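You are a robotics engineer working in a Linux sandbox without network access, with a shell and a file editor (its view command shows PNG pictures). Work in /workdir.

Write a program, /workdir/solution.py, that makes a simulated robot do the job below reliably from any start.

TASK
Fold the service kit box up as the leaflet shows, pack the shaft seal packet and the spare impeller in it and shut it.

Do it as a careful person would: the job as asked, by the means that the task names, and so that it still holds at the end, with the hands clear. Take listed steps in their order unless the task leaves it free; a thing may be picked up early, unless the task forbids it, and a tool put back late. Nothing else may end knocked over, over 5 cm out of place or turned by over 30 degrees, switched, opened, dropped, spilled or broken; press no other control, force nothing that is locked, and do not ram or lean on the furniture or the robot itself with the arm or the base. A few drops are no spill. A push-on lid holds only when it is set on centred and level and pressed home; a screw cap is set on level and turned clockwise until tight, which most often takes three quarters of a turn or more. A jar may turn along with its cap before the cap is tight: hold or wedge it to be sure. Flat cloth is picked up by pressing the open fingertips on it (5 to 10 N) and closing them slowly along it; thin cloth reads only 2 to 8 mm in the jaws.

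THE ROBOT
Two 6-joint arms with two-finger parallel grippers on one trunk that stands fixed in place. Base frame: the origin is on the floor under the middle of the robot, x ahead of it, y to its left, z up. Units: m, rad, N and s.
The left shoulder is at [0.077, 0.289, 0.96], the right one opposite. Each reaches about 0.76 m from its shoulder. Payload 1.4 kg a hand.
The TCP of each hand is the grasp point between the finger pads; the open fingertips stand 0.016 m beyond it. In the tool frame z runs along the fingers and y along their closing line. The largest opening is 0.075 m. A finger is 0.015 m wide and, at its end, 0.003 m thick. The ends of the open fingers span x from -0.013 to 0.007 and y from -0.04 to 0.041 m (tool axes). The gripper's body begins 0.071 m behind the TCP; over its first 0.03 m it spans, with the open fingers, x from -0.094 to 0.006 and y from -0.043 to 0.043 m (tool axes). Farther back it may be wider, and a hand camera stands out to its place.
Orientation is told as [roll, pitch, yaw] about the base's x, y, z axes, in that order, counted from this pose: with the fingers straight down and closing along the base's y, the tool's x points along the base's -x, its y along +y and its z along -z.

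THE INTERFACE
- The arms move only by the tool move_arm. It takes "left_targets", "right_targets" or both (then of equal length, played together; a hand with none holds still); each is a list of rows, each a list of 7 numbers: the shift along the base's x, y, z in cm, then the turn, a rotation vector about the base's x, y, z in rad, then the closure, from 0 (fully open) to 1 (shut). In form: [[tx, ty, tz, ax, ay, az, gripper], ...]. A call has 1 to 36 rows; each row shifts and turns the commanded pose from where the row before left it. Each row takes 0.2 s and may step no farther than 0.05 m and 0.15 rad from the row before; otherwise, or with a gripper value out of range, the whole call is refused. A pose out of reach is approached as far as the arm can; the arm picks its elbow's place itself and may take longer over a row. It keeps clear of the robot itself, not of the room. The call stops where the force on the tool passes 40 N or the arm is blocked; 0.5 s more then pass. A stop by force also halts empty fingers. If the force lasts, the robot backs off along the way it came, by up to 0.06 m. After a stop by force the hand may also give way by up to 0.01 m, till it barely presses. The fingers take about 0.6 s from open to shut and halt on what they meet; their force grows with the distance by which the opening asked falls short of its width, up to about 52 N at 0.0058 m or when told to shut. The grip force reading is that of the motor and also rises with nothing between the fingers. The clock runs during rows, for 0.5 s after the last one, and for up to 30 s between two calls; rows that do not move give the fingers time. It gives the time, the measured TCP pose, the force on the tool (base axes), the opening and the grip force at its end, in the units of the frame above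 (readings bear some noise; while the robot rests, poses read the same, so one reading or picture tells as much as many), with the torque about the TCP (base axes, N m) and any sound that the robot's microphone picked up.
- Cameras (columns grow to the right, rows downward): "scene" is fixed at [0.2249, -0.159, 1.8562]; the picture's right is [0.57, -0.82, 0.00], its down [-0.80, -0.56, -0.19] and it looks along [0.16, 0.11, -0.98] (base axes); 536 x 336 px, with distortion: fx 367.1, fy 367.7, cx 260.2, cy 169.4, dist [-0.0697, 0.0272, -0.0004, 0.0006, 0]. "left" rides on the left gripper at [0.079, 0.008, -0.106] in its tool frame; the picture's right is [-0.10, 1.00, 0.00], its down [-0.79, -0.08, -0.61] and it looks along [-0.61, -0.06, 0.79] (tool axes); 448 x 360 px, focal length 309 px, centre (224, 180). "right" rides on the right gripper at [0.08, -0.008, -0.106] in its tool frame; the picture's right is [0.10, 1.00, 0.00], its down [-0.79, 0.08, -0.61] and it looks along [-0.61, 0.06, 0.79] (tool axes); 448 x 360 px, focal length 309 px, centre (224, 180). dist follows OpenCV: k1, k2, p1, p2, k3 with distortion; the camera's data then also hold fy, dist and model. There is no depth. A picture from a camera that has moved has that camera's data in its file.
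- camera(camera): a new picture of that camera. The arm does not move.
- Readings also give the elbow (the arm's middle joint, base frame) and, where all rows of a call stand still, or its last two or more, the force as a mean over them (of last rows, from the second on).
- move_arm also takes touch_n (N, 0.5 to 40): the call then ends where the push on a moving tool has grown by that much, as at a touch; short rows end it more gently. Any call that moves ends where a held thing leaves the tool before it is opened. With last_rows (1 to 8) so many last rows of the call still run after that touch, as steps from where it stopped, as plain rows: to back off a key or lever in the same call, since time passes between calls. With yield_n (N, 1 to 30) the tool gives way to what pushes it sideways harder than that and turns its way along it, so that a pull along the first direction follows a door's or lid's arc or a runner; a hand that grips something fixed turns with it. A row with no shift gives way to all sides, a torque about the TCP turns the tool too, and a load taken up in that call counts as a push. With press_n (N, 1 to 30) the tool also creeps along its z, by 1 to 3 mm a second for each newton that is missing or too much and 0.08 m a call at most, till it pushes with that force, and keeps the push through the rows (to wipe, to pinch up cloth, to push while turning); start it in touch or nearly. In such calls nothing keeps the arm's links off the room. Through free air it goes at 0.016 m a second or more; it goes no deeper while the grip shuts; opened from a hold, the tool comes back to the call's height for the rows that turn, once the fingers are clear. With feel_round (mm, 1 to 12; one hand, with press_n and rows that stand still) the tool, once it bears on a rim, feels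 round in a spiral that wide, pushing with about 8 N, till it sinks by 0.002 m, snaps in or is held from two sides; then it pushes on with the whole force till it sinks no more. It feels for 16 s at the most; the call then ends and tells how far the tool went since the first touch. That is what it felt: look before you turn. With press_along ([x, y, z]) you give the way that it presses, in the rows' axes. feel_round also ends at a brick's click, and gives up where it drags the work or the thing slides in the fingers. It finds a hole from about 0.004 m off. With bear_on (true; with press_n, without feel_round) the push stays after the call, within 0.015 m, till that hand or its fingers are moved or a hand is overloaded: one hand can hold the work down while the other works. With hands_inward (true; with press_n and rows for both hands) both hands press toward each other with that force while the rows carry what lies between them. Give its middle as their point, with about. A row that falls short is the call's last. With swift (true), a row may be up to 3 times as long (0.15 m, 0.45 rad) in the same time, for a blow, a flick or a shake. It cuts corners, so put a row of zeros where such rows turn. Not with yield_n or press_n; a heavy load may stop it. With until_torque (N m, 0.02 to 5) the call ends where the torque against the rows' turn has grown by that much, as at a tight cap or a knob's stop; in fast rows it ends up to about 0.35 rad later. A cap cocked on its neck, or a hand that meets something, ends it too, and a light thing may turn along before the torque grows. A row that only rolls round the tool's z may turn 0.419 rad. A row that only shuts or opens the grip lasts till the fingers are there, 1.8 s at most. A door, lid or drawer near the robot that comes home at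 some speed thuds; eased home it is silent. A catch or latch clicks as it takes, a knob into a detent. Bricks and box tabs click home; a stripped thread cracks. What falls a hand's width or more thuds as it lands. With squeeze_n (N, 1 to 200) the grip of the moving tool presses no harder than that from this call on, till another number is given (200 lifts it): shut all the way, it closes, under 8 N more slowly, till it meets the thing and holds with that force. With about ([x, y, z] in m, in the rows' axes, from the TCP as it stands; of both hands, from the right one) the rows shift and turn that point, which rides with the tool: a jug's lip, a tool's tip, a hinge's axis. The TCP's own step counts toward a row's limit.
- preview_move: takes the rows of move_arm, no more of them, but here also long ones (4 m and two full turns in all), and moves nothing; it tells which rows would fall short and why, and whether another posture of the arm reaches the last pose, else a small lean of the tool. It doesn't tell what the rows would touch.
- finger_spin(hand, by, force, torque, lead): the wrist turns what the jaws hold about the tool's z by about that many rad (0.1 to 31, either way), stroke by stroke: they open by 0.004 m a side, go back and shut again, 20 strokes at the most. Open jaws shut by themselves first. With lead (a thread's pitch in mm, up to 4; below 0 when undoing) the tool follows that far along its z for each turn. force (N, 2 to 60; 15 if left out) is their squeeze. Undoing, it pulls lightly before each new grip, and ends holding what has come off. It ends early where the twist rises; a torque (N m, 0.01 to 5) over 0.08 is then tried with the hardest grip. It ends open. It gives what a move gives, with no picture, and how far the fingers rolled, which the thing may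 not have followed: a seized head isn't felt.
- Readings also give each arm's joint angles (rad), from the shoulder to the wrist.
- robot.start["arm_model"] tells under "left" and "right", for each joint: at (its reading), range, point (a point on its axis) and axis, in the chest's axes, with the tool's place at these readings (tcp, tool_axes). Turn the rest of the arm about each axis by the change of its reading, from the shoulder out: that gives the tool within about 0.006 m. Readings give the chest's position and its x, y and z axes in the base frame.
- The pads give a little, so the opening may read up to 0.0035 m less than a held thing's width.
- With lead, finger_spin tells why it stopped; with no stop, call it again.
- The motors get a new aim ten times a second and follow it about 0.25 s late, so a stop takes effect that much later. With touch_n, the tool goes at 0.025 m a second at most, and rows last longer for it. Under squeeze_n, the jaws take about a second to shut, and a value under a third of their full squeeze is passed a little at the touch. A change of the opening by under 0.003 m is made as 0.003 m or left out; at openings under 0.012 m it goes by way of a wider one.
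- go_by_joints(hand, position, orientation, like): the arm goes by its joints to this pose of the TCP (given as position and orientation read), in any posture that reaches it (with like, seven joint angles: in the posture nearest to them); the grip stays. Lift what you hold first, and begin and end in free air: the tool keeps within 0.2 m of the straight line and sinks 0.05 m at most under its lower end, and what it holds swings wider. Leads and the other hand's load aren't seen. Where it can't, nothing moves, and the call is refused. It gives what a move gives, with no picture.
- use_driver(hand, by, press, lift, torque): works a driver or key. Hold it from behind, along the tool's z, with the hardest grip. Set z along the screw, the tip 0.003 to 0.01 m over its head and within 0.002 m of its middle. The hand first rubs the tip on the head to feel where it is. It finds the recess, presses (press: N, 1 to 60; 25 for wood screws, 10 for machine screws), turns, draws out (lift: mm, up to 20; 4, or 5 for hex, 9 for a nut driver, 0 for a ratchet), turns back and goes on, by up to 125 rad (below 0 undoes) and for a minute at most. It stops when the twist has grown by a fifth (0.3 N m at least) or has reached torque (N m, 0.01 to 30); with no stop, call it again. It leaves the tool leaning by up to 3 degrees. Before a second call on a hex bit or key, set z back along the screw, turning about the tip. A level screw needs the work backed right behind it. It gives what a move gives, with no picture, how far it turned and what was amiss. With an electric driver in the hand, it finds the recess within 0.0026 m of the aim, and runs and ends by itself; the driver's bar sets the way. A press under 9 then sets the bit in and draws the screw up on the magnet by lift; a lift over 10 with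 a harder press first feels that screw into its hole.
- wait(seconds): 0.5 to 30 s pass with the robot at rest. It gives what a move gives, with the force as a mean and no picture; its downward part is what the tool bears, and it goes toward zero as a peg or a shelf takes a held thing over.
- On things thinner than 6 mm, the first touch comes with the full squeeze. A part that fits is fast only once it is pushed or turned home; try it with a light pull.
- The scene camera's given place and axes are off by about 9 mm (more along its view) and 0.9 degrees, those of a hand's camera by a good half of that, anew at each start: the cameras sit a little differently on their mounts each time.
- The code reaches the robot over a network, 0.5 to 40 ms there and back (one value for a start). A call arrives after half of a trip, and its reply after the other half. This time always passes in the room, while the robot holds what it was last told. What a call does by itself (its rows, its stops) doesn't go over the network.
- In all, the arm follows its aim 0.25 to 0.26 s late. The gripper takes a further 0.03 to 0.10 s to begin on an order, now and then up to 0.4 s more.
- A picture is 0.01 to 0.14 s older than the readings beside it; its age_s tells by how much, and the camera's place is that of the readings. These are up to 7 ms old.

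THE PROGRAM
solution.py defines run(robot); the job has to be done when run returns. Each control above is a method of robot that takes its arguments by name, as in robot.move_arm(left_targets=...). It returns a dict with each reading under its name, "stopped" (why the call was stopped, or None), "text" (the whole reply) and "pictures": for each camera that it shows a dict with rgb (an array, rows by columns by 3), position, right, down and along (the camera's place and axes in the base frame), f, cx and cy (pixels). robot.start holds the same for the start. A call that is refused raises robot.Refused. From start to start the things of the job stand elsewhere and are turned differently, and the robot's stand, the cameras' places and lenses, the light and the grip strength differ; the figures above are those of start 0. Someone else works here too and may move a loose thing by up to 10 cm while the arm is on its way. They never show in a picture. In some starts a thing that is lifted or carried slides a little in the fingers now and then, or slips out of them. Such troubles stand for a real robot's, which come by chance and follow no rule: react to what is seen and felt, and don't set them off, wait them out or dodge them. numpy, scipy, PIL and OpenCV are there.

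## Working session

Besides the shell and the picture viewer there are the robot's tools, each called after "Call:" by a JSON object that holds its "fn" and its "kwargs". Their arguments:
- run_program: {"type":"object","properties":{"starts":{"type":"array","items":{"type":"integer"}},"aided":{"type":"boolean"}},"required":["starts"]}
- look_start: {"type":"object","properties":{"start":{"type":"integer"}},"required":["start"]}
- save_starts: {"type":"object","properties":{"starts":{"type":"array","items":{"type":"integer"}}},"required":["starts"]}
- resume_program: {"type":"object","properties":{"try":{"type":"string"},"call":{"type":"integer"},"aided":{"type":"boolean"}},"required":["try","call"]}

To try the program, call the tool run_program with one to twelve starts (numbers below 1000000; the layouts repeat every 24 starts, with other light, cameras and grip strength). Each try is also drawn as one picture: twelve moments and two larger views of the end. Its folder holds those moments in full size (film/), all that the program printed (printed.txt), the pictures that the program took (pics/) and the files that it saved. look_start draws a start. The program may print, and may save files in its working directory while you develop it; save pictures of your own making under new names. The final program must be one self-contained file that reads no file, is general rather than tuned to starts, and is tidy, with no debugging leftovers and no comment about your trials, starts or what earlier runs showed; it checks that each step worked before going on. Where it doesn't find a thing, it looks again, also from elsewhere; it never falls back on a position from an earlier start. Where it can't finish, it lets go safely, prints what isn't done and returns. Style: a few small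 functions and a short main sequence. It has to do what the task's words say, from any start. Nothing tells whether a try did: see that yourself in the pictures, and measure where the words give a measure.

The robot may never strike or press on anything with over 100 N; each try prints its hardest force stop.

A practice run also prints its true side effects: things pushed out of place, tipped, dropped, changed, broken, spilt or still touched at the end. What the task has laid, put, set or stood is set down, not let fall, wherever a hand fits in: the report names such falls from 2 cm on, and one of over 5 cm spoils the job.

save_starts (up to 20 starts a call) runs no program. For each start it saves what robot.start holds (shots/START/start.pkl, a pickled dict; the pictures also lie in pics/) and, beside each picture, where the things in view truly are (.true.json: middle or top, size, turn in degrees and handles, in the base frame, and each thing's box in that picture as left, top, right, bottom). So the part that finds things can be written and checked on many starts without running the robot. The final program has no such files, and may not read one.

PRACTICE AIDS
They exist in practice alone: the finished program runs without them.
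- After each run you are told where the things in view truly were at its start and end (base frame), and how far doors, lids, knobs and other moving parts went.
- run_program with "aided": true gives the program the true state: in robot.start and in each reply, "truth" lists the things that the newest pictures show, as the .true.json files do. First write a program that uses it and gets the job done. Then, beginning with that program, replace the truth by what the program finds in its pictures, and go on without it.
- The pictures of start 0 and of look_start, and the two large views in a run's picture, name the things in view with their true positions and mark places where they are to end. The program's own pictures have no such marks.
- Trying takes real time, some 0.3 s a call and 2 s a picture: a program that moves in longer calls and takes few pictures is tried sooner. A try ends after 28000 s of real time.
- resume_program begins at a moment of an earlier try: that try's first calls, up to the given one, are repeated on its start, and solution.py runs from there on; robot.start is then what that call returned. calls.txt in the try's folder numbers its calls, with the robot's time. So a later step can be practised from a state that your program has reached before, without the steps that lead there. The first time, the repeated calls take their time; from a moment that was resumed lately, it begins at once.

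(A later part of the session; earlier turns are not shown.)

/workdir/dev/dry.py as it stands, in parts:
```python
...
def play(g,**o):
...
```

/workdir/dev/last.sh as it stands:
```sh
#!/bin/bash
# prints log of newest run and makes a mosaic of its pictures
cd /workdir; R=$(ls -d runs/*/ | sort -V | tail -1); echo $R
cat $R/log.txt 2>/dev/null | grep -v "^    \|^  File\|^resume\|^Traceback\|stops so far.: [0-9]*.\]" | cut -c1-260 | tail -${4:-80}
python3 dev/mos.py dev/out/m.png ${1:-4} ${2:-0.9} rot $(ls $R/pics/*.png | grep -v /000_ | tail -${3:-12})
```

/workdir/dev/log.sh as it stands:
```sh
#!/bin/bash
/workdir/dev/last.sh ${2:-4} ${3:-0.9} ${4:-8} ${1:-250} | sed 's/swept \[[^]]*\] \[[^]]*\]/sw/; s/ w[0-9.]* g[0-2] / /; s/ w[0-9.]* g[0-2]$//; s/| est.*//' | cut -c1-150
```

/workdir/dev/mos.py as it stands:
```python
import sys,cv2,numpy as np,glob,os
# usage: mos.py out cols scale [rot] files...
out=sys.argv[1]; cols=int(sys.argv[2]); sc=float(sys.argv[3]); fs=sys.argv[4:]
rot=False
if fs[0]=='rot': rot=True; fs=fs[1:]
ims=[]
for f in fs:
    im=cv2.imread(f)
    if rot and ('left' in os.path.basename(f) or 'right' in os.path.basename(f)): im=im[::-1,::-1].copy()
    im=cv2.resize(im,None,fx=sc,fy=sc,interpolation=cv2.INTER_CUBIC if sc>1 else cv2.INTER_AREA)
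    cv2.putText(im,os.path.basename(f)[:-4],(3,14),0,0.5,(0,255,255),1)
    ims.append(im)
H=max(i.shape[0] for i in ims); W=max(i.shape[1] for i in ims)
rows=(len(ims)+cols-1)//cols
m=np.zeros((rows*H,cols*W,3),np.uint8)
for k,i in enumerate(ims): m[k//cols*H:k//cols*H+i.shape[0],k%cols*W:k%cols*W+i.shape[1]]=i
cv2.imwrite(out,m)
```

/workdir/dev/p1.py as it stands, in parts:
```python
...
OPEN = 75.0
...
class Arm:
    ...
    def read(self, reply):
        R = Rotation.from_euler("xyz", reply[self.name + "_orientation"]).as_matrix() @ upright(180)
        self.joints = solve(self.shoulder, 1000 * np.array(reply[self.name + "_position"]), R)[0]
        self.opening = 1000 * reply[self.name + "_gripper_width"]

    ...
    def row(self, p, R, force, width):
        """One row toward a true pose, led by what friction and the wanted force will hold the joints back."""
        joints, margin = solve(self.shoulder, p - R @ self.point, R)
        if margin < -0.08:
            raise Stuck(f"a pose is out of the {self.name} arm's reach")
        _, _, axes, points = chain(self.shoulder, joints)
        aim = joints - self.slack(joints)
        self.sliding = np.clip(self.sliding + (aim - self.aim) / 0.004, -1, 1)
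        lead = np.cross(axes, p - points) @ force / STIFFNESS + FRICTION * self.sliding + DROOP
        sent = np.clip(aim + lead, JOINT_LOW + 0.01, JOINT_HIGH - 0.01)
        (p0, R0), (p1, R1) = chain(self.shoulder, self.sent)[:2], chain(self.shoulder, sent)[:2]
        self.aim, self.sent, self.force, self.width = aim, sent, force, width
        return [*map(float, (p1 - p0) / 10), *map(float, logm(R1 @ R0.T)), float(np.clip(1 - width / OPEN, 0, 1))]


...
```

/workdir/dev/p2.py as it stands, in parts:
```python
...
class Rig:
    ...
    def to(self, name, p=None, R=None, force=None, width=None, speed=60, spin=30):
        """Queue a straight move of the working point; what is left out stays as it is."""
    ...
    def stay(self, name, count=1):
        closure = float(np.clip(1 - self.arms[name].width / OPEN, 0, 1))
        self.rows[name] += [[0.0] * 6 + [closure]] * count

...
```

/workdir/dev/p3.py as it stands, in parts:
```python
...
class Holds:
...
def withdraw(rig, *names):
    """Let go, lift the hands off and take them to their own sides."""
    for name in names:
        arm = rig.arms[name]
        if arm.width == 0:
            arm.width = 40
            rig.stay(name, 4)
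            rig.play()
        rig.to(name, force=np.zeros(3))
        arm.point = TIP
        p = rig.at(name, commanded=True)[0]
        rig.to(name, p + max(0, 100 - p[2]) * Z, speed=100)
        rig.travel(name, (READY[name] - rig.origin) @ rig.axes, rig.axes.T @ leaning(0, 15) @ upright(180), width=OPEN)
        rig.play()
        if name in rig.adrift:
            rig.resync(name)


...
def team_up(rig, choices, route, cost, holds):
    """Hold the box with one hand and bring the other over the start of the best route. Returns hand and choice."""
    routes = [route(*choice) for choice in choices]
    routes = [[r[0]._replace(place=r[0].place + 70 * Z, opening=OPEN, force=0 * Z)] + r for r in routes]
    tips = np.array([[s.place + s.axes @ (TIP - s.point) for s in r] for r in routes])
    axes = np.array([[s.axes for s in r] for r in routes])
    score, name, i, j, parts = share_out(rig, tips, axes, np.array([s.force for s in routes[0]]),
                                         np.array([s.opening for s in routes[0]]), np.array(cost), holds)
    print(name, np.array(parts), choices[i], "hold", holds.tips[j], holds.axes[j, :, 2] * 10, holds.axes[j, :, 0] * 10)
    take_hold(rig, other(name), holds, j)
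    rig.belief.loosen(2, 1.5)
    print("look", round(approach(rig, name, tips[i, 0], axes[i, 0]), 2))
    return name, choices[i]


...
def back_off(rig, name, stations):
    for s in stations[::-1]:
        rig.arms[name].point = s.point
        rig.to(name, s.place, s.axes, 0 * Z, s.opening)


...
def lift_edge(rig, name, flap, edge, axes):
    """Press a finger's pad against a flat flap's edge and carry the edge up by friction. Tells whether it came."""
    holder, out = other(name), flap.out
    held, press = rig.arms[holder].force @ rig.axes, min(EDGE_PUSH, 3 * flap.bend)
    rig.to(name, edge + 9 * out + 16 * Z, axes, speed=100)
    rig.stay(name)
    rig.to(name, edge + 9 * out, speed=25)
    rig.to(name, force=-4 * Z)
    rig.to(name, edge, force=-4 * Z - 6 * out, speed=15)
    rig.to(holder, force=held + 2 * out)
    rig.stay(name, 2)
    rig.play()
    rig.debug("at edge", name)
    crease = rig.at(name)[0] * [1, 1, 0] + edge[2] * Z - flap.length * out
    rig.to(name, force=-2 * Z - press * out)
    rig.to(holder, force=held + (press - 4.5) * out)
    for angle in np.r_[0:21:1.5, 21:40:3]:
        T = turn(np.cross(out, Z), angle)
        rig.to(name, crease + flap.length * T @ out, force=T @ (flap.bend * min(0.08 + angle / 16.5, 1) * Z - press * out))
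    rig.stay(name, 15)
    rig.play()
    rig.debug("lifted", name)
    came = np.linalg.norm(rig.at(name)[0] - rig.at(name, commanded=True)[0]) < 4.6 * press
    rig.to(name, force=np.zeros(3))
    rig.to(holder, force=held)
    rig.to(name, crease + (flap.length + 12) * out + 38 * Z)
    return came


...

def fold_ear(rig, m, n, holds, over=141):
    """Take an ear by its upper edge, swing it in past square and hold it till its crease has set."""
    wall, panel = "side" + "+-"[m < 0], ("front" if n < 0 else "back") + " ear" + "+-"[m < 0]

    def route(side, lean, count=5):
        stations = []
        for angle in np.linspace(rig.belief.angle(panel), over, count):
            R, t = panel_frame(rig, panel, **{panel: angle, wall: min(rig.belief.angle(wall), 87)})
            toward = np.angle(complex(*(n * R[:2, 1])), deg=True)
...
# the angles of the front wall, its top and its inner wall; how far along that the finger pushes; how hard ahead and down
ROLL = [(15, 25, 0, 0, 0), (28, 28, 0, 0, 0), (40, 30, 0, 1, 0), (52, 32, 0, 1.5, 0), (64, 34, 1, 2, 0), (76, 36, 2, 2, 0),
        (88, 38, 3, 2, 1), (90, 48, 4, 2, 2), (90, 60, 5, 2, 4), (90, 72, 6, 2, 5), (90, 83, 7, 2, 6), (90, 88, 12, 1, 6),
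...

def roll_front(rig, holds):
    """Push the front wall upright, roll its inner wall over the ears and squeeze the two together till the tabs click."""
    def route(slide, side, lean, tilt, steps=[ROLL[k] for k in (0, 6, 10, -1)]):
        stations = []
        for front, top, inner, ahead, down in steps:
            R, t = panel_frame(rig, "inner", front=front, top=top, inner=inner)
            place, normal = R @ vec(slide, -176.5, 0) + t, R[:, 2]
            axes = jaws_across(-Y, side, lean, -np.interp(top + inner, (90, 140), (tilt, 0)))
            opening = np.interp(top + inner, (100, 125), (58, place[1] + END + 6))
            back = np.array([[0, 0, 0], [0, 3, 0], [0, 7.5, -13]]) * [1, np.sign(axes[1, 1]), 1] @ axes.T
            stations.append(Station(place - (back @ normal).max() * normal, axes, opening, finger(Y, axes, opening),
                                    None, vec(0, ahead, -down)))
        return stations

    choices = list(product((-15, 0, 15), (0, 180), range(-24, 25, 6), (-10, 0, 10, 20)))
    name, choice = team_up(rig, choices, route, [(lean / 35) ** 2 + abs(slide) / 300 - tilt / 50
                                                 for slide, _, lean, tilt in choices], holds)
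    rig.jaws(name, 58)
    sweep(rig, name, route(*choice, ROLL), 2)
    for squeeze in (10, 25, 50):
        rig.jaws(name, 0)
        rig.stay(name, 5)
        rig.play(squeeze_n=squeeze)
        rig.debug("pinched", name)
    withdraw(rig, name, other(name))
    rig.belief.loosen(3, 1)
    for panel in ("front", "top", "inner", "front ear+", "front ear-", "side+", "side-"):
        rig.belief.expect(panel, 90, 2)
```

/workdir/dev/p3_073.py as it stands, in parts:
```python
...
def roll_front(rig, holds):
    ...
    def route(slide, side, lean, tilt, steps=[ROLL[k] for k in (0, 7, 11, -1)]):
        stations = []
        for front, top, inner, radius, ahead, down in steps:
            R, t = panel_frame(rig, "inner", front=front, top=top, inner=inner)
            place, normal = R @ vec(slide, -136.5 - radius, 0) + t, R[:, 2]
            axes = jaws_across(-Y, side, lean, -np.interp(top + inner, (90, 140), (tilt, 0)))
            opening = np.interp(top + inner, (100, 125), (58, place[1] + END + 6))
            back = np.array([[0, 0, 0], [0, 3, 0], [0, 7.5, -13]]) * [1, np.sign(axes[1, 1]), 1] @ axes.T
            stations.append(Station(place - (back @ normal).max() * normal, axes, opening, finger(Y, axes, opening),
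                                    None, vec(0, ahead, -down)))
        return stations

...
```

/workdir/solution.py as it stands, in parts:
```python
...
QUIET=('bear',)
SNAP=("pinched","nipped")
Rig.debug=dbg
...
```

```bash
cd /workdir; dev/log.sh
```

```text
runs/076_start21/
slide left 0.9742652706636348 [-86.5  15.   26. ]
132 hold 0.98 l:-89,15,23 P0,0,0 w2.3 g24 box[425  45 741] 54 t0 fe-=-29 s-=89 be-=-32 be+=-35 s+=92 fe+=-35
133 slid l:-152,44,26 P0,0,1 w2.3 g25 box[390 -34 742] 20 t0
look 0.54
139 == move3 box[390 -34 742] 20 t0 fe-=-29 s-=89 be-=-32 be+=-35 s+=92 fe+=-35 
right [-0.1  1.  77.4] (0, 6) hold [ 45. 210.   3.] [  0.   0. -10.] [-7.1  7.1  0. ]
142 hold 0.79 l:44,210,1 P0,1,-18
look 0.93
147 nipped r:110,-104,37 P0,-0,-0 w2.6 g19 s+=90
149 held r:63,-42,41 P1,-1,2 w2.6 g20 ld=2 bk=-1 fe+=140
150 back r:48,-72,41 P1,-0,-0 w2.6 g19 fe+=89
/workdir/dev/devkit.py", line 54, in staged
p1.Stuck: a pose is out of the right arm's reach

151 failed l:44,212,1 P0,1,-17 r:49,-72,41 P0,-1,10 w39.6 g0 box[391 -34 742] 20 t0 fe-=-29 ld=1 s-=89 be-=-32 be+=-35 s+=89 fe+=80 
```

```bash
cd /workdir; python3 - <<'E'
s=open('dev/p3.py').read()
s=s.replace('''    routes = [route(*choice) for choice in choices]
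    routes = [[r[0]._replace(place=r[0].place + 70 * Z, opening=OPEN, force=0 * Z)] + r for r in routes]
''','''    def above(station):
        return station._replace(place=station.place * [1, 1, 0] + max(80, station.place[2] + 40) * Z, opening=OPEN, force=0 * Z)

    routes = [[above(r[0]), *r, above(r[-2])] for r in (route(*choice) for choice in choices)]
''')
s=s.replace("rig.to(name, p + max(0, 100 - p[2]) * Z, speed=100)","rig.to(name, p + max(0, 90 - p[2]) * Z, speed=100)")
open('dev/p3.py','w').write(s)
s=open('dev/p2.py').read()
open('dev/p2.py','w').write(s)
s=open('dev/p1.py').read()
s=s.replace("if margin < -0.08:","if margin < -0.25:")
open('dev/p1.py','w').write(s)
E
python3 dev/dry.py 076_start21_move3 ear1 ear2 front roll
```

```text
right [-0.3  1.  70. ] (0, 0) hold [ 45. 210.   3.] [  0.   0. -10.] [-7.1  7.1  0. ]
look 1
== ear1 0.5
right [ 0.7  1.  40. ] (180, -12) hold [ 45. 210.   3.] [  0.   0. -10.] [-7.1  7.1  0. ]
look 1
== ear2 0.4
right [ 1.3  0.8 29.8] (0, 0, 0, -28) hold [ 0. 55.  6.] [-0.  -5.  -8.7] [ 0.   8.7 -5. ]
look 1
== front 0.4
right [ 1.3  0.8 23.2] (15, 0, 0, 20) hold [ 0. 55.  6.] [-0.  -5.  -8.7] [ 0.   8.7 -5. ]
look 1
== roll 0.8
```

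Call:
{"fn": "resume_program", "kwargs": {"try": "076_start21", "call": 139, "aided": true}}

```text
start 21: the program ran to its end; ended at 442 s after 91 calls; force stops 0; side effects: none; picture: runs/077_start21/film.png
truly, at the start (base frame, m): service kit box middle [0.501, 0.055, 0.741], turned 19.0 degrees; shaft seal packet middle [0.767, -0.179, 0.749], turned -83.0 degrees; service kit box inside top [0.5, 0.056, 0.743], turned 19.0 degrees; spare impeller middle [0.632, -0.221, 0.748], turned -42.0 degrees; service kit box lid flap middle [0.407, 0.334, 0.741], turned to 0.0 degrees (shut 90.0, open 0.0); service kit box left front ear middle [0.426, -0.079, 0.741], turned to -0.0 degrees (shut 90.0, open 0.0); service kit box lid middle [0.436, 0.245, 0.741], turned to 0.0 degrees (shut 90.0, open 0.0); service kit box left side middle [0.393, 0.018, 0.741], turned to -0.0 degrees (shut 90.0, open 0.0); service kit box left lid wing middle [0.339, 0.216, 0.741], turned to 0.0 degrees (shut 90.0, open 0.0); service kit box right lid wing middle [0.532, 0.281, 0.741], turned to 0.0 degrees (shut 90.0, open 0.0); service kit box inner wall middle [0.552, -0.1, 0.741], turned to -0.0 degrees (shut 90.0, open 0.0); service kit box wall top middle [0.543, -0.072, 0.741], turned to -0.0 degrees (shut 90.0, open 0.0); service kit box front wall middle [0.534, -0.043, 0.741], turned to -0.0 degrees (shut 90.0, open 0.0); service kit box left back ear middle [0.361, 0.116, 0.741], turned to 0.0 degrees (shut 90.0, open 0.0); service kit box back wall middle [0.468, 0.152, 0.741], turned to -0.0 degrees (shut 90.0, open 0.0); service kit box right back ear middle [0.575, 0.188, 0.741], turned to 0.0 degrees (shut 90.0, open 0.0)
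truly, at the end (base frame, m): service kit box middle [0.39, -0.034, 0.741], turned 19.0 degrees; shaft seal packet middle [0.767, -0.179, 0.749], turned -83.0 degrees; service kit box inside top [0.389, -0.032, 0.743], turned 19.0 degrees; spare impeller middle [0.632, -0.221, 0.748], turned -42.0 degrees; service kit box lid flap middle [0.292, 0.244, 0.742], turned to 0.2 degrees (shut 90.0, open 0.0); service kit box left front ear middle [0.36, -0.124, 0.769], turned to 85.9 degrees (shut 90.0, open 0.0); service kit box wall top middle [0.426, -0.137, 0.787], turned to 32.6 degrees (shut 90.0, open 0.0); service kit box lid middle [0.323, 0.156, 0.742], turned to -0.1 degrees (shut 90.0, open 0.0); service kit box inner wall middle [0.418, -0.115, 0.801], turned to 70.3 degrees (shut 90.0, open 0.0); service kit box right lid wing middle [0.419, 0.193, 0.742], turned to 0.5 degrees (shut 90.0, open 0.0); service kit box front wall middle [0.42, -0.122, 0.763], turned to 52.4 degrees (shut 90.0, open 0.0); service kit box left lid wing middle [0.226, 0.125, 0.742], turned to 0.3 degrees (shut 90.0, open 0.0); service kit box left side middle [0.307, -0.063, 0.768], turned to 88.0 degrees (shut 90.0, open 0.0); service kit box right front ear middle [0.469, -0.086, 0.769], turned to 85.9 degrees (shut 90.0, open 0.0); service kit box right back ear middle [0.456, 0.092, 0.767], turned to -35.2 degrees (shut 90.0, open 0.0); service kit box back wall middle [0.356, 0.063, 0.742], turned to 0.0 degrees (shut 90.0, open 0.0)
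truly, parts that move: service kit box lid flap turns from 90 (shut) to 0 (open) degrees: 0 at the start, 0 to 0.3 on the way, 0.2 at the end; service kit box left front ear turns from 90 (shut) to 0 (open) degrees: -0 at the start, -29.3 to 140.3 on the way, 85.9 at the end; service kit box lid turns from 90 (shut) to 0 (open) degrees: 0 at the start, -0.2 to 1.4 on the way, -0.1 at the end; service kit box left side turns from 90 (shut) to 0 (open) degrees: -0 at the start, -0 to 91.8 on the way, 88 at the end; service kit box left lid wing turns from 90 (shut) to 0 (open) degrees: 0 at the start, 0 to 0.3 on the way, 0.3 at the end; service kit box right lid wing turns from 90 (shut) to 0 (open) degrees: 0 at the start, 0 to 0.5 on the way, 0.5 at the end; service kit box inner wall turns from 90 (shut) to 0 (open) degrees: -0 at the start, -0 to 120.1 on the way, 70.3 at the end; service kit box wall top turns from 90 (shut) to 0 (open) degrees: -0 at the start, -0 to 62.5 on the way, 32.6 at the end
```

```bash
cd /workdir; dev/log.sh
```

```text
runs/077_start21/
right [-0.3  1.  70. ] (0, 0) hold [ 45. 210.   3.] [  0.   0. -10.] [-7.1  7.1  0. ]
142 hold 0.89 l:45,210,1 P-0,1,-17 box[390 -34 742] 20 t0 fe-=-29 s-=89 be-=-32 be+=-35 s+=92 fe+=-35
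look 0.97
147 nipped r:110,-104,37 P0,-0,-1 w2.3 g20 s+=90
149 held r:63,-43,40 P1,-1,2 w2.3 g19 fe+=140
150 back r:48,-72,40 P1,-0,-1 w2.3 g19 ld=1 bk=-1 s+=89 fe+=89
155 == ear1 box[391 -34 742] 20 t0 fe-=-29 s-=89 be-=-32 be+=-35 s+=89 fe+=80 
right [ 0.5  1.  30.1] (180, -12) hold [ 20. 210.   3.] [  0.   0. -10.] [-7.1  7.1  0. ]
158 hold 0.68 l:19,210,1 P0,1,-17
look 0.97
163 nipped r:-107,-105,36 P-1,-1,3 w2.3 g21
165 held r:-63,-42,40 P0,-0,2 w2.3 g20 fe-=140
166 back r:-50,-72,38 P0,-0,1 w2.3 g20 fe-=92
171 == ear2 box[389 -34 742] 19 t0 fe-=80 ld=0 s-=90 be-=-32 be+=-35 s+=89 fe+=80 
right [ 1.3  0.7 29.8] (0, 0, 0, -28) hold [ 0. 55.  6.] [-0.  -5.  -8.7] [ 0.   8.7 -5. ]
174 hold 0.95 l:-4,60,2 P0,-0,-19 bk=0
look 0.96
177 at edge r:-3,-181,-10 P-0,5,0
179 lifted r:-2,-143,66 P-0,5,-1 s-=87 in=13 tp=14 fr=34 s+=86
180 released r:-0,-198,4 P-0,0,-1 in=1 tp=1 fr=13
181 sw r:-2,-177,16 P0,2,2 fr=16
182 sw r:-1,-168,37 P0,4,1 in=3 tp=4 fr=26
183 sw r:-1,-156,52 P0,4,1 in=6 tp=6 fr=34
184 sw r:-1,-142,66 P0,3,0 fe-=81 s-=85 in=7 tp=8 fr=42 s+=85 fe+=81
185 sw r:-1,-128,76 P0,3,1 fe-=82 fr=51 s+=84 fe+=82
186 sw r:-0,-106,83 P0,2,0 fe-=85 s-=83 fr=64 fe+=85
187 sw r:0,-88,86 P0,1,0 fe-=87 in=6 tp=7 fr=76 fe+=87
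188 sw r:1,-73,85 P0,1,0 fe-=89 tp=6 fr=88 fe+=89
189 sw r:1,-74,85 P0,1,1
190 sw r:1,-74,85 P-0,1,1 in=5
191 held r:1,-74,85 P-0,1,1
195 == front box[389 -34 741] 19 t0 fe-=81 s-=83 in=1 tp=1 fr=48 be-=-32 be+=-35 s+=83 fe+=81 
right [ 1.3  0.8 27.5] (15, 0, 0, 20) hold [ 0. 55.  6.] [ 2.5 -4.3 -8.7] [-4.3  7.5 -5. ]
198 hold 0.81 l:-6,59,2 P1,1,-19
look 0.88
201 sw r:15,-172,32 P-0,-0,0
202 sw r:16,-160,56 P-0,0,-0
203 sw r:12,-137,74 P-0,0,1 fe-=83 fr=56 fe+=83
204 sw r:14,-115,88 P0,0,1 fe-=85 fr=68 fe+=85
205 sw r:16,-94,95 P0,1,-0 fe-=88 tp=3 fr=79 fe+=88
206 sw r:16,-73,97 P-0,1,-1 fe-=90 in=4 tp=4 fr=90 fe+=90
207 sw r:16,-58,93 P-0,3,-3 fe-=98 in=12 tp=15 fe+=98
208 sw r:16,-48,87 P-0,4,-3 fe-=104 tp=27 fr=92 fe+=104
209 sw r:16,-37,72 P-1,2,-2 s-=82 tp=52
210 sw r:16,-34,66 P-0,3,-4 in=16 tp=59
211 sw r:16,-33,62 P-0,4,-7 in=26 tp=56
212 sw r:16,-34,56 P-1,4,-11 fe-=103 in=43 tp=49 fe+=103
213 sw r:16,-36,53 P-1,5,-13 in=52 tp=44
214 sw r:16,-35,51 P0,3,-13 fe-=101 s-=83 in=58 tp=42 fe+=101
215 sw r:12,-34,18 P-0,0,-4 fe-=89 s-=87 in=74 tp=62 fr=87 s+=87 fe+=89
216 sw r:11,-38,13 P-0,-0,-2 in=80 tp=60
217 sw r:11,-38,13 P0,-1,-1
218 sw r:11,-38,13 P0,-1,1
219 held r:11,-38,13 P0,-1,1
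221 pinched r:12,-51,12 P0,1,2 w9.5 g5 s-=88 in=120 fr=90 s+=88
223 pinched r:12,-51,12 P0,1,1 w8.8 g23
225 pinched r:12,-51,12 P0,1,1 w8.5 g60 tp=59
230 == roll box[390 -34 741] 19 t0 fe-=86 s-=88 in=70 tp=33 fr=52 be-=-32 be+=-35 s+=88 fe+=86 
```

```bash
cd /workdir; rm dev/ck/077_*; python3 - <<'E'
s=open('dev/p3.py').read()
a=s.index('ROLL = ['); b=s.index('def roll_front')
s=s[:a]+'''ROLL = [(30, 0, 0, 18, 0, 0), (42, 5, 0, 17, 0.5, 0), (52, 10, 0, 16, 1.5, 0), (62, 15, 0, 16, 2, 0), (72, 20, 0, 16, 2.5, 0),
        (82, 25, 0, 16, 3, 0.5), (90, 30, 2, 16, 3, 2), (90, 45, 5, 16, 4, 5), (90, 60, 6, 16, 4, 8), (90, 75, 7, 16, 3, 10),
        (90, 88, 8, 16, 2, 11), (90, 90, 8, 16, 2, 11), (90, 90, 8, 22, 4, 8), (90, 90, 10, 29, 4, 7), (90, 90, 15, 34, 3, 7),
        (90, 90, 24, 34, 2, 7), (90, 90, 33, 34, 1, 7), (90, 90, 42, 34, 0, 7), (90, 90, 50, 34, 0, 7)]


'''+s[b:]
s=s.replace("for front, top, inner, ahead, down in steps:","for front, top, inner, radius, ahead, down in steps:").replace("vec(slide, -176.5, 0)","vec(slide, -136.5 - radius, 0)")
s=s.replace("def fold_ear(rig, m, n, holds, over=141):","def fold_ear(rig, m, n, holds, over=148):")
s=s.replace('''    rig.stay(name, 15)
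    rig.play()
    rig.debug("held", name)
    back_off(rig, name, stations[11:])''','''    rig.stay(name, 40)
    rig.play()
    rig.debug("held", name)
    back_off(rig, name, stations[11:])''')
open('dev/p3.py','w').write(s)
s=open('solution.py').read()
s=s.replace("SNAP=(\"pinched\",\"nipped\")","SNAP=(\"pinched\",)")
open('solution.py','w').write(s)
E
python3 dev/dry.py 076_start21_move3 ear1 ear2 front roll
```

```text
right [-0.3  1.  57.6] (0, 0) hold [ 45. 210.   3.] [  0.   0. -10.] [-7.1  7.1  0. ]
look 1
== ear1 0.4
right [ 0.7  1.  38.8] (180, -12) hold [ 45. 210.   3.] [  0.   0. -10.] [-7.1  7.1  0. ]
look 1
== ear2 0.3
right [ 1.3  0.8 29.8] (0, 0, 0, -28) hold [ 0. 55.  6.] [-0.  -5.  -8.7] [ 0.   8.7 -5. ]
look 1
== front 0.4
right [ 1.3  0.8 27.1] (15, 0, 0, 20) hold [ 0. 55.  6.] [-0.  -5.  -8.7] [ 0.   8.7 -5. ]
look 1
== roll 0.6
```

Call:
{"fn": "resume_program", "kwargs": {"try": "076_start21", "call": 139, "aided": true}}

```text
start 21: the program ran to its end; ended at 452 s after 94 calls; force stops 0; side effects: none; picture: runs/078_start21/film.png
truly, at the start (base frame, m): service kit box middle [0.501, 0.055, 0.741], turned 19.0 degrees; shaft seal packet middle [0.767, -0.179, 0.749], turned -83.0 degrees; service kit box inside top [0.5, 0.056, 0.743], turned 19.0 degrees; spare impeller middle [0.632, -0.221, 0.748], turned -42.0 degrees; service kit box lid flap middle [0.407, 0.334, 0.741], turned to 0.0 degrees (shut 90.0, open 0.0); service kit box left front ear middle [0.426, -0.079, 0.741], turned to -0.0 degrees (shut 90.0, open 0.0); service kit box lid middle [0.436, 0.245, 0.741], turned to 0.0 degrees (shut 90.0, open 0.0); service kit box left side middle [0.393, 0.018, 0.741], turned to -0.0 degrees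 (shut 90.0, open 0.0); service kit box left lid wing middle [0.339, 0.216, 0.741], turned to 0.0 degrees (shut 90.0, open 0.0); service kit box right lid wing middle [0.532, 0.281, 0.741], turned to 0.0 degrees (shut 90.0, open 0.0); service kit box inner wall middle [0.552, -0.1, 0.741], turned to -0.0 degrees (shut 90.0, open 0.0); service kit box wall top middle [0.543, -0.072, 0.741], turned to -0.0 degrees (shut 90.0, open 0.0); service kit box front wall middle [0.534, -0.043, 0.741], turned to -0.0 degrees (shut 90.0, open 0.0); service kit box left back ear middle [0.361, 0.116, 0.741], turned to 0.0 degrees (shut 90.0, open 0.0); service kit box back wall middle [0.468, 0.152, 0.741], turned to -0.0 degrees (shut 90.0, open 0.0); service kit box right back ear middle [0.575, 0.188, 0.741], turned to 0.0 degrees (shut 90.0, open 0.0)
truly, at the end (base frame, m): service kit box middle [0.39, -0.032, 0.741], turned 20.0 degrees; shaft seal packet middle [0.767, -0.179, 0.749], turned -83.0 degrees; service kit box inside top [0.39, -0.03, 0.743], turned 20.0 degrees; spare impeller middle [0.632, -0.221, 0.748], turned -42.0 degrees; service kit box lid flap middle [0.289, 0.245, 0.742], turned to 0.2 degrees (shut 90.0, open 0.0); service kit box inner wall middle [0.433, -0.149, 0.812], turned to 1.2 degrees (shut 90.0, open 0.0); service kit box left front ear middle [0.362, -0.121, 0.768], turned to 87.8 degrees (shut 90.0, open 0.0); service kit box wall top middle [0.428, -0.136, 0.786], turned to 10.1 degrees (shut 90.0, open 0.0); service kit box lid middle [0.321, 0.157, 0.742], turned to -0.3 degrees (shut 90.0, open 0.0); service kit box right lid wing middle [0.416, 0.195, 0.742], turned to 0.5 degrees (shut 90.0, open 0.0); service kit box front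 wall middle [0.422, -0.119, 0.762], turned to 51.6 degrees (shut 90.0, open 0.0); service kit box left lid wing middle [0.224, 0.125, 0.742], turned to 0.3 degrees (shut 90.0, open 0.0); service kit box left side middle [0.309, -0.061, 0.768], turned to 90.1 degrees (shut 90.0, open 0.0); service kit box right front ear middle [0.47, -0.082, 0.768], turned to 87.4 degrees (shut 90.0, open 0.0); service kit box right back ear middle [0.454, 0.095, 0.768], turned to -35.3 degrees (shut 90.0, open 0.0); service kit box back wall middle [0.355, 0.065, 0.742], turned to 0.2 degrees (shut 90.0, open 0.0)
truly, parts that move: service kit box lid flap turns from 90 (shut) to 0 (open) degrees: 0 at the start, 0 to 0.3 on the way, 0.2 at the end; service kit box left front ear turns from 90 (shut) to 0 (open) degrees: -0 at the start, -30.1 to 147.9 on the way, 87.8 at the end; service kit box lid turns from 90 (shut) to 0 (open) degrees: 0 at the start, -0.3 to 2 on the way, -0.3 at the end; service kit box left side turns from 90 (shut) to 0 (open) degrees: -0 at the start, -0 to 90.1 on the way, 90.1 at the end; service kit box left lid wing turns from 90 (shut) to 0 (open) degrees: 0 at the start, 0 to 0.3 on the way, 0.3 at the end; service kit box right lid wing turns from 90 (shut) to 0 (open) degrees: 0 at the start, 0 to 0.5 on the way, 0.5 at the end; service kit box inner wall turns from 90 (shut) to 0 (open) degrees: -0 at the start, -3.6 to 12.6 on the way, 1.2 at the end; service kit box wall top turns from 90 (shut) to 0 (open) degrees: -0 at the start, -3.7 to 23.9 on the way, 10.1 at the end
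```

```bash
cd /workdir; dev/log.sh
```

```text
runs/078_start21/
right [-0.3  1.  57.6] (0, 0) hold [ 45. 210.   3.] [  0.   0. -10.] [-7.1  7.1  0. ]
142 hold 0.88 l:44,210,1 P0,1,-17 box[390 -34 742] 20 t0 fe-=-29 s-=89 be-=-32 be+=-35 s+=92 fe+=-35
look 0.97
146 nipped r:110,-105,36 P-0,0,-0 w2.6 g19 s+=90
149 held r:67,-40,38 P0,-1,3 w2.6 g20 fe+=147
150 back r:48,-68,39 P1,-0,0 w2.6 g20 ld=2 bk=-2 s+=89 fe+=94
155 == ear1 box[390 -34 742] 20 t0 fe-=-29 ld=1 s-=89 be-=-32 be+=-35 s+=89 fe+=87 
right [ 0.5  1.  38.4] (180, -12) hold [ 45. 210.   3.] [  0.   0. -10.] [-7.1  7.1  0. ]
158 hold 0.84 l:43,210,1 P0,1,-17
look 0.94
162 nipped r:-106,-105,37 P-1,-1,2 w2.3 g24
165 held r:-65,-39,40 P-0,-0,1 w2.3 g23 fe-=148
166 back r:-48,-69,40 P-0,0,0 w2.3 g23 fe-=97 bk=-0
171 == ear2 box[390 -34 742] 20 t0 fe-=88 s-=90 be-=-32 be+=-35 s+=89 fe+=87 
right [ 1.3  0.8 29.8] (0, 0, 0, -28) hold [ 0. 55.  6.] [-0.  -5.  -8.7] [ 0.   8.7 -5. ]
174 hold 0.84 l:-4,61,2 P0,-0,-19
look 0.93
177 at edge r:-2,-181,-9 P0,5,-1
179 lifted r:-2,-143,66 P-0,5,-0 in=13 tp=14 fr=35
180 released r:0,-197,4 P-0,-0,-2 in=1 tp=1 fr=14
181 sw r:-2,-177,17 P0,2,1 fr=17
182 sw r:-2,-167,39 P0,4,0 in=3 tp=4 fr=27
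183 sw r:-2,-156,52 P0,3,-0 in=5 tp=6 fr=34
184 sw r:-1,-142,65 P0,3,0 in=7 tp=8 fr=42
185 sw r:-1,-124,77 P0,2,-0 fr=54
186 sw r:-0,-107,82 P0,1,1 fr=63
187 sw r:-0,-90,86 P0,2,1 in=5 tp=6 fr=75 fe+=88
188 sw r:1,-73,85 P0,1,-0 fe-=90 fr=88
189 sw r:1,-73,85 P0,1,-0 tp=5
190 sw r:1,-74,85 P0,1,-0
191 held r:1,-74,85 P0,1,-0 in=4
195 == front box[390 -34 741] 20 t0 fe-=88 s-=89 in=1 tp=1 fr=48 be-=-32 be+=-35 s+=89 fe+=87 
right [ 1.3  0.8 27.7] (15, 0, -6, 20) hold [ 0. 55.  6.] [-0.  -5.  -8.7] [ 0.   8.7 -5. ]
198 hold 0.99 l:-6,61,1 P0,0,-18
look 0.81
201 sw r:16,-174,34 P-0,6,-6 in=-4 tp=-4 fr=33
202 sw r:16,-164,51 P-0,6,-5 fr=42
203 sw r:14,-115,62 P-0,1,-0 in=2 tp=2 fr=67
204 sw r:14,-102,66 P-0,0,-0 fr=74
205 sw r:15,-90,71 P-0,1,-1 fe-=89 fr=80 fe+=89
206 sw r:16,-77,73 P-1,2,-2 fr=90 fe+=90
207 sw r:16,-75,72 P-1,4,-5 fe-=90 in=3 tp=6
208 sw r:17,-72,69 P-1,7,-9 in=6 tp=12
209 sw r:16,-71,65 P-1,9,-12 fe-=97 tp=14 fe+=97
210 sw r:16,-74,59 P-1,10,-13 fe-=101 in=2 tp=6 fe+=101
211 sw r:16,-74,58 P-1,10,-17
212 sw r:16,-74,58 P-1,10,-17
213 sw r:16,-72,59 P-1,14,-16 fe-=109 tp=9 fe+=109
214 sw r:17,-71,59 P-1,14,-16 fe-=110 tp=10 fe+=110
215 sw r:17,-70,59 P-1,14,-17
216 sw r:17,-71,59 P-1,12,-18
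217 sw r:20,-74,41 P-1,10,-15 in=9
218 sw r:20,-75,39 P-1,8,-14 in=10 tp=12
219 sw r:21,-75,38 P-1,8,-14 in=12 tp=14
220 sw r:21,-75,38 P-1,8,-14
221 sw r:21,-76,38 P-2,8,-14
222 held r:21,-75,38 P-1,8,-14
224 pinched r:22,-61,28 P-1,5,-10 fe-=104 tp=21 fe+=104
226 pinched r:22,-61,28 P-1,5,-10
228 pinched r:22,-61,28 P-1,5,-10 in=10
233 == roll box[390 -32 741] 20 t0 fe-=88 ld=-0 s-=90 in=1 tp=10 fr=52 be-=-32 be+=-35 s+=90 fe+=87 
```

```bash
cd /workdir; rm dev/ck/078_*roll*; python3 - <<'E'
s=open('dev/p3.py').read()
a=s.index('ROLL = ['); b=s.index('def roll_front')
s=s[:a]+'''ROLL = [(15, 10, 0, 52, 0, 0), (28, 10, 0, 44, 0, 0), (40, 10, 0, 38, 0.5, 0), (52, 10, 0, 32, 1.5, 0), (64, 12, 0, 28, 2, 0),
        (76, 15, 0, 26, 2.5, 0), (88, 20, 2, 26, 3, 0.5), (90, 32, 5, 26, 4, 2), (90, 46, 7, 26, 4, 4), (90, 60, 8, 26, 4, 6),
        (90, 74, 9, 26, 3, 7), (90, 88, 10, 26, 2, 8), (90, 90, 14, 28, 2, 8), (90, 90, 22, 30, 2, 8),
        (90, 90, 32, 32, 1, 7), (90, 90, 42, 33, 0, 7), (90, 90, 50, 34, 0, 7)]


'''+s[b:]
s=s.replace("for k in (0, 6, 10, -1)","for k in (0, 6, 11, -1)")
open('dev/p3.py','w').write(s)
E
python3 dev/dry.py 078_start21_front roll
```

```text
right [ 1.3  0.8 27.2] (15, 0, 0, 20) hold [ 0. 55.  6.] [-0.  -5.  -8.7] [ 0.   8.7 -5. ]
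look 1
== roll 0.7
```

Call:
{"fn": "resume_program", "kwargs": {"try": "078_start21", "call": 195, "aided": true}}

```text
start 21: the program ran to its end; ended at 452 s after 36 calls; force stops 0; side effects: none; picture: runs/079_start21/film.png
truly, at the start (base frame, m): service kit box middle [0.501, 0.055, 0.741], turned 19.0 degrees; shaft seal packet middle [0.767, -0.179, 0.749], turned -83.0 degrees; service kit box inside top [0.5, 0.056, 0.743], turned 19.0 degrees; spare impeller middle [0.632, -0.221, 0.748], turned -42.0 degrees; service kit box lid flap middle [0.407, 0.334, 0.741], turned to 0.0 degrees (shut 90.0, open 0.0); service kit box left front ear middle [0.426, -0.079, 0.741], turned to -0.0 degrees (shut 90.0, open 0.0); service kit box lid middle [0.436, 0.245, 0.741], turned to 0.0 degrees (shut 90.0, open 0.0); service kit box left side middle [0.393, 0.018, 0.741], turned to -0.0 degrees (shut 90.0, open 0.0); service kit box left lid wing middle [0.339, 0.216, 0.741], turned to 0.0 degrees (shut 90.0, open 0.0); service kit box right lid wing middle [0.532, 0.281, 0.741], turned to 0.0 degrees (shut 90.0, open 0.0); service kit box inner wall middle [0.552, -0.1, 0.741], turned to -0.0 degrees (shut 90.0, open 0.0); service kit box wall top middle [0.543, -0.072, 0.741], turned to -0.0 degrees (shut 90.0, open 0.0); service kit box front wall middle [0.534, -0.043, 0.741], turned to -0.0 degrees (shut 90.0, open 0.0); service kit box left back ear middle [0.361, 0.116, 0.741], turned to 0.0 degrees (shut 90.0, open 0.0); service kit box back wall middle [0.468, 0.152, 0.741], turned to -0.0 degrees (shut 90.0, open 0.0); service kit box right back ear middle [0.575, 0.188, 0.741], turned to 0.0 degrees (shut 90.0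, open 0.0)
truly, at the end (base frame, m): service kit box middle [0.39, -0.034, 0.741], turned 20.0 degrees; shaft seal packet middle [0.767, -0.179, 0.749], turned -83.0 degrees; service kit box inside top [0.39, -0.032, 0.743], turned 20.0 degrees; spare impeller middle [0.632, -0.221, 0.748], turned -42.0 degrees; service kit box lid flap middle [0.292, 0.244, 0.742], turned to 0.2 degrees (shut 90.0, open 0.0); service kit box left front ear middle [0.362, -0.123, 0.768], turned to 87.8 degrees (shut 90.0, open 0.0); service kit box wall top middle [0.427, -0.136, 0.787], turned to 57.5 degrees (shut 90.0, open 0.0); service kit box lid middle [0.323, 0.156, 0.742], turned to -0.3 degrees (shut 90.0, open 0.0); service kit box inner wall middle [0.419, -0.114, 0.804], turned to 36.9 degrees (shut 90.0, open 0.0); service kit box right lid wing middle [0.418, 0.193, 0.742], turned to 0.5 degrees (shut 90.0, open 0.0); service kit box front wall middle [0.422, -0.121, 0.763], turned to 52.1 degrees (shut 90.0, open 0.0); service kit box left lid wing middle [0.226, 0.125, 0.742], turned to 0.3 degrees (shut 90.0, open 0.0); service kit box left side middle [0.309, -0.063, 0.768], turned to 90.1 degrees (shut 90.0, open 0.0); service kit box right front ear middle [0.469, -0.085, 0.768], turned to 87.4 degrees (shut 90.0, open 0.0); service kit box right back ear middle [0.455, 0.092, 0.768], turned to -35.2 degrees (shut 90.0, open 0.0); service kit box back wall middle [0.356, 0.063, 0.742], turned to 0.2 degrees (shut 90.0, open 0.0)
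truly, parts that move: service kit box lid flap turns from 90 (shut) to 0 (open) degrees: 0 at the start, 0 to 0.3 on the way, 0.2 at the end; service kit box left front ear turns from 90 (shut) to 0 (open) degrees: -0 at the start, -30.1 to 147.9 on the way, 87.8 at the end; service kit box lid turns from 90 (shut) to 0 (open) degrees: 0 at the start, -0.3 to 2 on the way, -0.3 at the end; service kit box left side turns from 90 (shut) to 0 (open) degrees: -0 at the start, -0 to 90.1 on the way, 90.1 at the end; service kit box left lid wing turns from 90 (shut) to 0 (open) degrees: 0 at the start, 0 to 0.3 on the way, 0.3 at the end; service kit box right lid wing turns from 90 (shut) to 0 (open) degrees: 0 at the start, 0 to 0.5 on the way, 0.5 at the end; service kit box inner wall turns from 90 (shut) to 0 (open) degrees: -0 at the start, -0 to 70.9 on the way, 36.9 at the end; service kit box wall top turns from 90 (shut) to 0 (open) degrees: -0 at the start, -0 to 98.4 on the way, 57.5 at the end
```

```bash
cd /workdir; dev/log.sh
```

```text
runs/079_start21/
right [ 1.3  0.8 27.2] (15, 0, 0, 20) hold [ 0. 55.  6.] [-0.  -5.  -8.7] [ 0.   8.7 -5. ]
198 hold 1.00 l:-5,60,2 P0,0,-18 box[390 -34 741] 20 t0 fe-=88 s-=89 in=1 tp=1 fr=48 be-=-32 be+=-35 s+=89 fe+=87
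look 1.0
201 sw r:16,-187,25 P-0,0,0
202 sw r:12,-172,44 P0,0,-0
203 sw r:16,-154,61 P-0,0,0
204 sw r:16,-132,73 P-0,0,0 fr=58
205 sw r:17,-112,81 P0,1,-0 fr=68
206 sw r:17,-90,86 P-0,1,-1 fe-=89 tp=3 fr=80 fe+=89
207 sw r:17,-71,86 P-1,2,-2 in=5 tp=6 fr=90 fe+=90
208 sw r:17,-62,84 P-1,4,-4 fe-=90 in=12 tp=15
209 sw r:17,-55,79 P-1,4,-5 tp=29
210 sw r:17,-44,64 P-1,2,-5 tp=64
211 sw r:17,-43,55 P-1,2,-6 tp=81
212 sw r:17,-45,46 P-1,1,-6 tp=96 s+=90
213 sw r:15,-42,43 P-2,1,-6 in=13 tp=98
214 sw r:13,-38,40 P-1,0,-6 in=15
215 sw r:14,-38,36 P-1,-1,-5 in=21
216 sw r:14,-42,33 P-0,-1,-6 in=27
217 sw r:14,-45,29 P-0,-1,-6 in=36
218 sw r:14,-45,29 P0,-2,-6
219 sw r:14,-45,29 P0,-2,-6
220 held r:14,-45,29 P0,-2,-6
222 pinched r:14,-51,28 P0,-1,-4 w19.2 g11 in=61
224 pinched r:14,-51,28 P0,-1,-4 w18.9 g22 tp=96
226 pinched r:14,-50,28 P0,-1,-6 w17.5 g40 in=71 tp=90
231 == roll box[390 -34 741] 20 t0 fe-=88 s-=90 in=37 tp=58 fr=52 be-=-32 be+=-35 s+=90 fe+=87 
```

```bash
cd /workdir; cat dev/rect.py; ls runs/079_start21/pics runs/078_start21/pics; python3 dev/mos.py dev/out/m.png 3 1.2 rot runs/079_start21/pics/*right.png $(ls runs/078_start21/pics/*right.png | sed -n 3p)
```

```text
import pickle,json,glob,numpy as np,cv2
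def project(pic,P):
    d=P-pic['position']; x=d@pic['right']; y=d@pic['down']; z=d@pic['along']
    z=np.where(z>1e-3,z,1e-3)
    x=x/z;y=y/z
    if 'dist' in pic:
        k1,k2,p1,p2,k3=pic['dist']; r2=x*x+y*y; f=1+k1*r2+k2*r2*r2+k3*r2**3
        x,y=x*f+2*p1*x*y+p2*(r2+2*x*x), y*f+p1*(r2+2*y*y)+2*p2*x*y
    return np.stack([pic['f']*x+pic['cx'],pic.get('fy',pic['f'])*y+pic['cy']],-1)
if __name__=='__main__':
    ims=[]
    res=0.004
    X,Y=np.meshgrid(np.arange(1.0,-0.1,-res),np.arange(0.75,-0.45,-res),indexing='ij')
    P=np.stack([X,Y,0*X+0.741],-1)
    for s in range(24):
        pic=pickle.load(open(f'shots/{s}/start.pkl','rb'))['pictures']['scene']
        uv=project(pic,P).astype(np.float32)
        im=cv2.remap(pic['rgb'],uv[...,0],uv[...,1],cv2.INTER_LINEAR)
        px=lambda x,y:(int((0.75-y)/res),int((1.0-x)/res))
        for y in(0.3,-0.3):
            cv2.circle(im,px(0.06,y),4,(255,0,0),-1); cv2.circle(im,px(0.06,y),int(0.534/res),(255,0,0),1)
        cv2.drawMarker(im,px(0.35,0),(0,255,0),0,8)
        cv2.putText(im,str(s),(5,20),0,0.7,(255,255,0),2)
        ims.append(im)
    cv2.imwrite('dev/out/m.png',np.vstack([np.hstack(ims[i*6:i*6+6]) for i in range(4)])[...,::-1])
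runs/078_start21/pics:
178_left.json
178_left.png
181_right.json
181_right.png
193_scene.json
193_scene.png
196_left.json
196_left.png
199_right.json
199_right.png
211_scene.json
211_scene.png
214_left.json
214_left.png
217_right.json
217_right.png
237_scene.json
237_scene.png
240_left.json
240_left.png
243_right.json
243_right.png
268_right.json
268_right.png
270_right.json
270_right.png
273_right.json
273_right.png
277_scene.json
277_scene.png

runs/079_start21/pics:
242_left.json
242_left.png
245_right.json
245_right.png
269_right.json
269_right.png
271_right.json
271_right.png
273_right.json
273_right.png
277_scene.json
277_scene.png
```

View /workdir/dev/out/m.png

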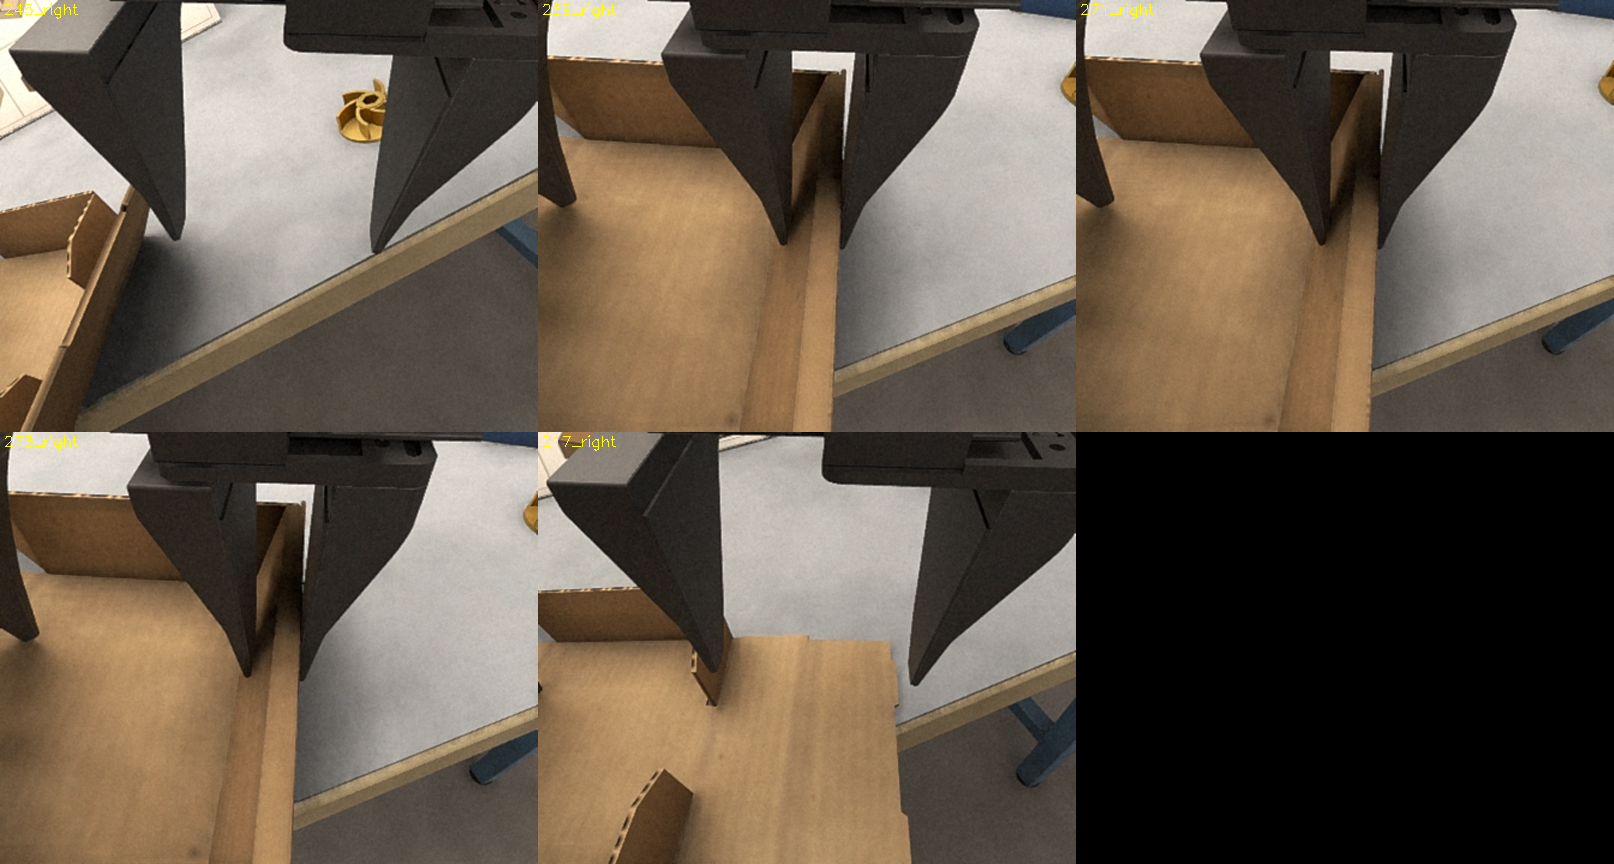

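```bash
cd /workdir; ls runs/030_start21/pics | grep png | head -20; python3 - <<'E'
import cv2,numpy as np
a=cv2.imread('runs/078_start21/pics/217_right.png')[::-1,::-1]
b=cv2.imread('runs/077_start21/pics/'+sorted(__import__('os').listdir('runs/077_start21/pics'))[-3])[::-1,::-1]
c=cv2.imread('runs/079_start21/pics/242_left.png')[::-1,::-1]
f=lambda x:cv2.resize(x,None,fx=3,fy=3,interpolation=cv2.INTER_CUBIC)
cv2.imwrite('dev/out/m.png',np.hstack([f(a[130:360,60:330]),f(b[130:360,100:330])]))
cv2.imwrite('dev/out/n.png',cv2.resize(c,None,fx=2,fy=2,interpolation=cv2.INTER_CUBIC))
E
```

```text
000_left.png
000_right.png
000_scene.png
004_left.png
006_left.png
009_left.png
011_left.png
013_left.png
017_right.png
020_right.png
022_right.png
024_right.png
027_right.png
036_right.png
037_left.png
042_left.png
060_scene.png
063_left.png
078_scene.png
081_right.png
```

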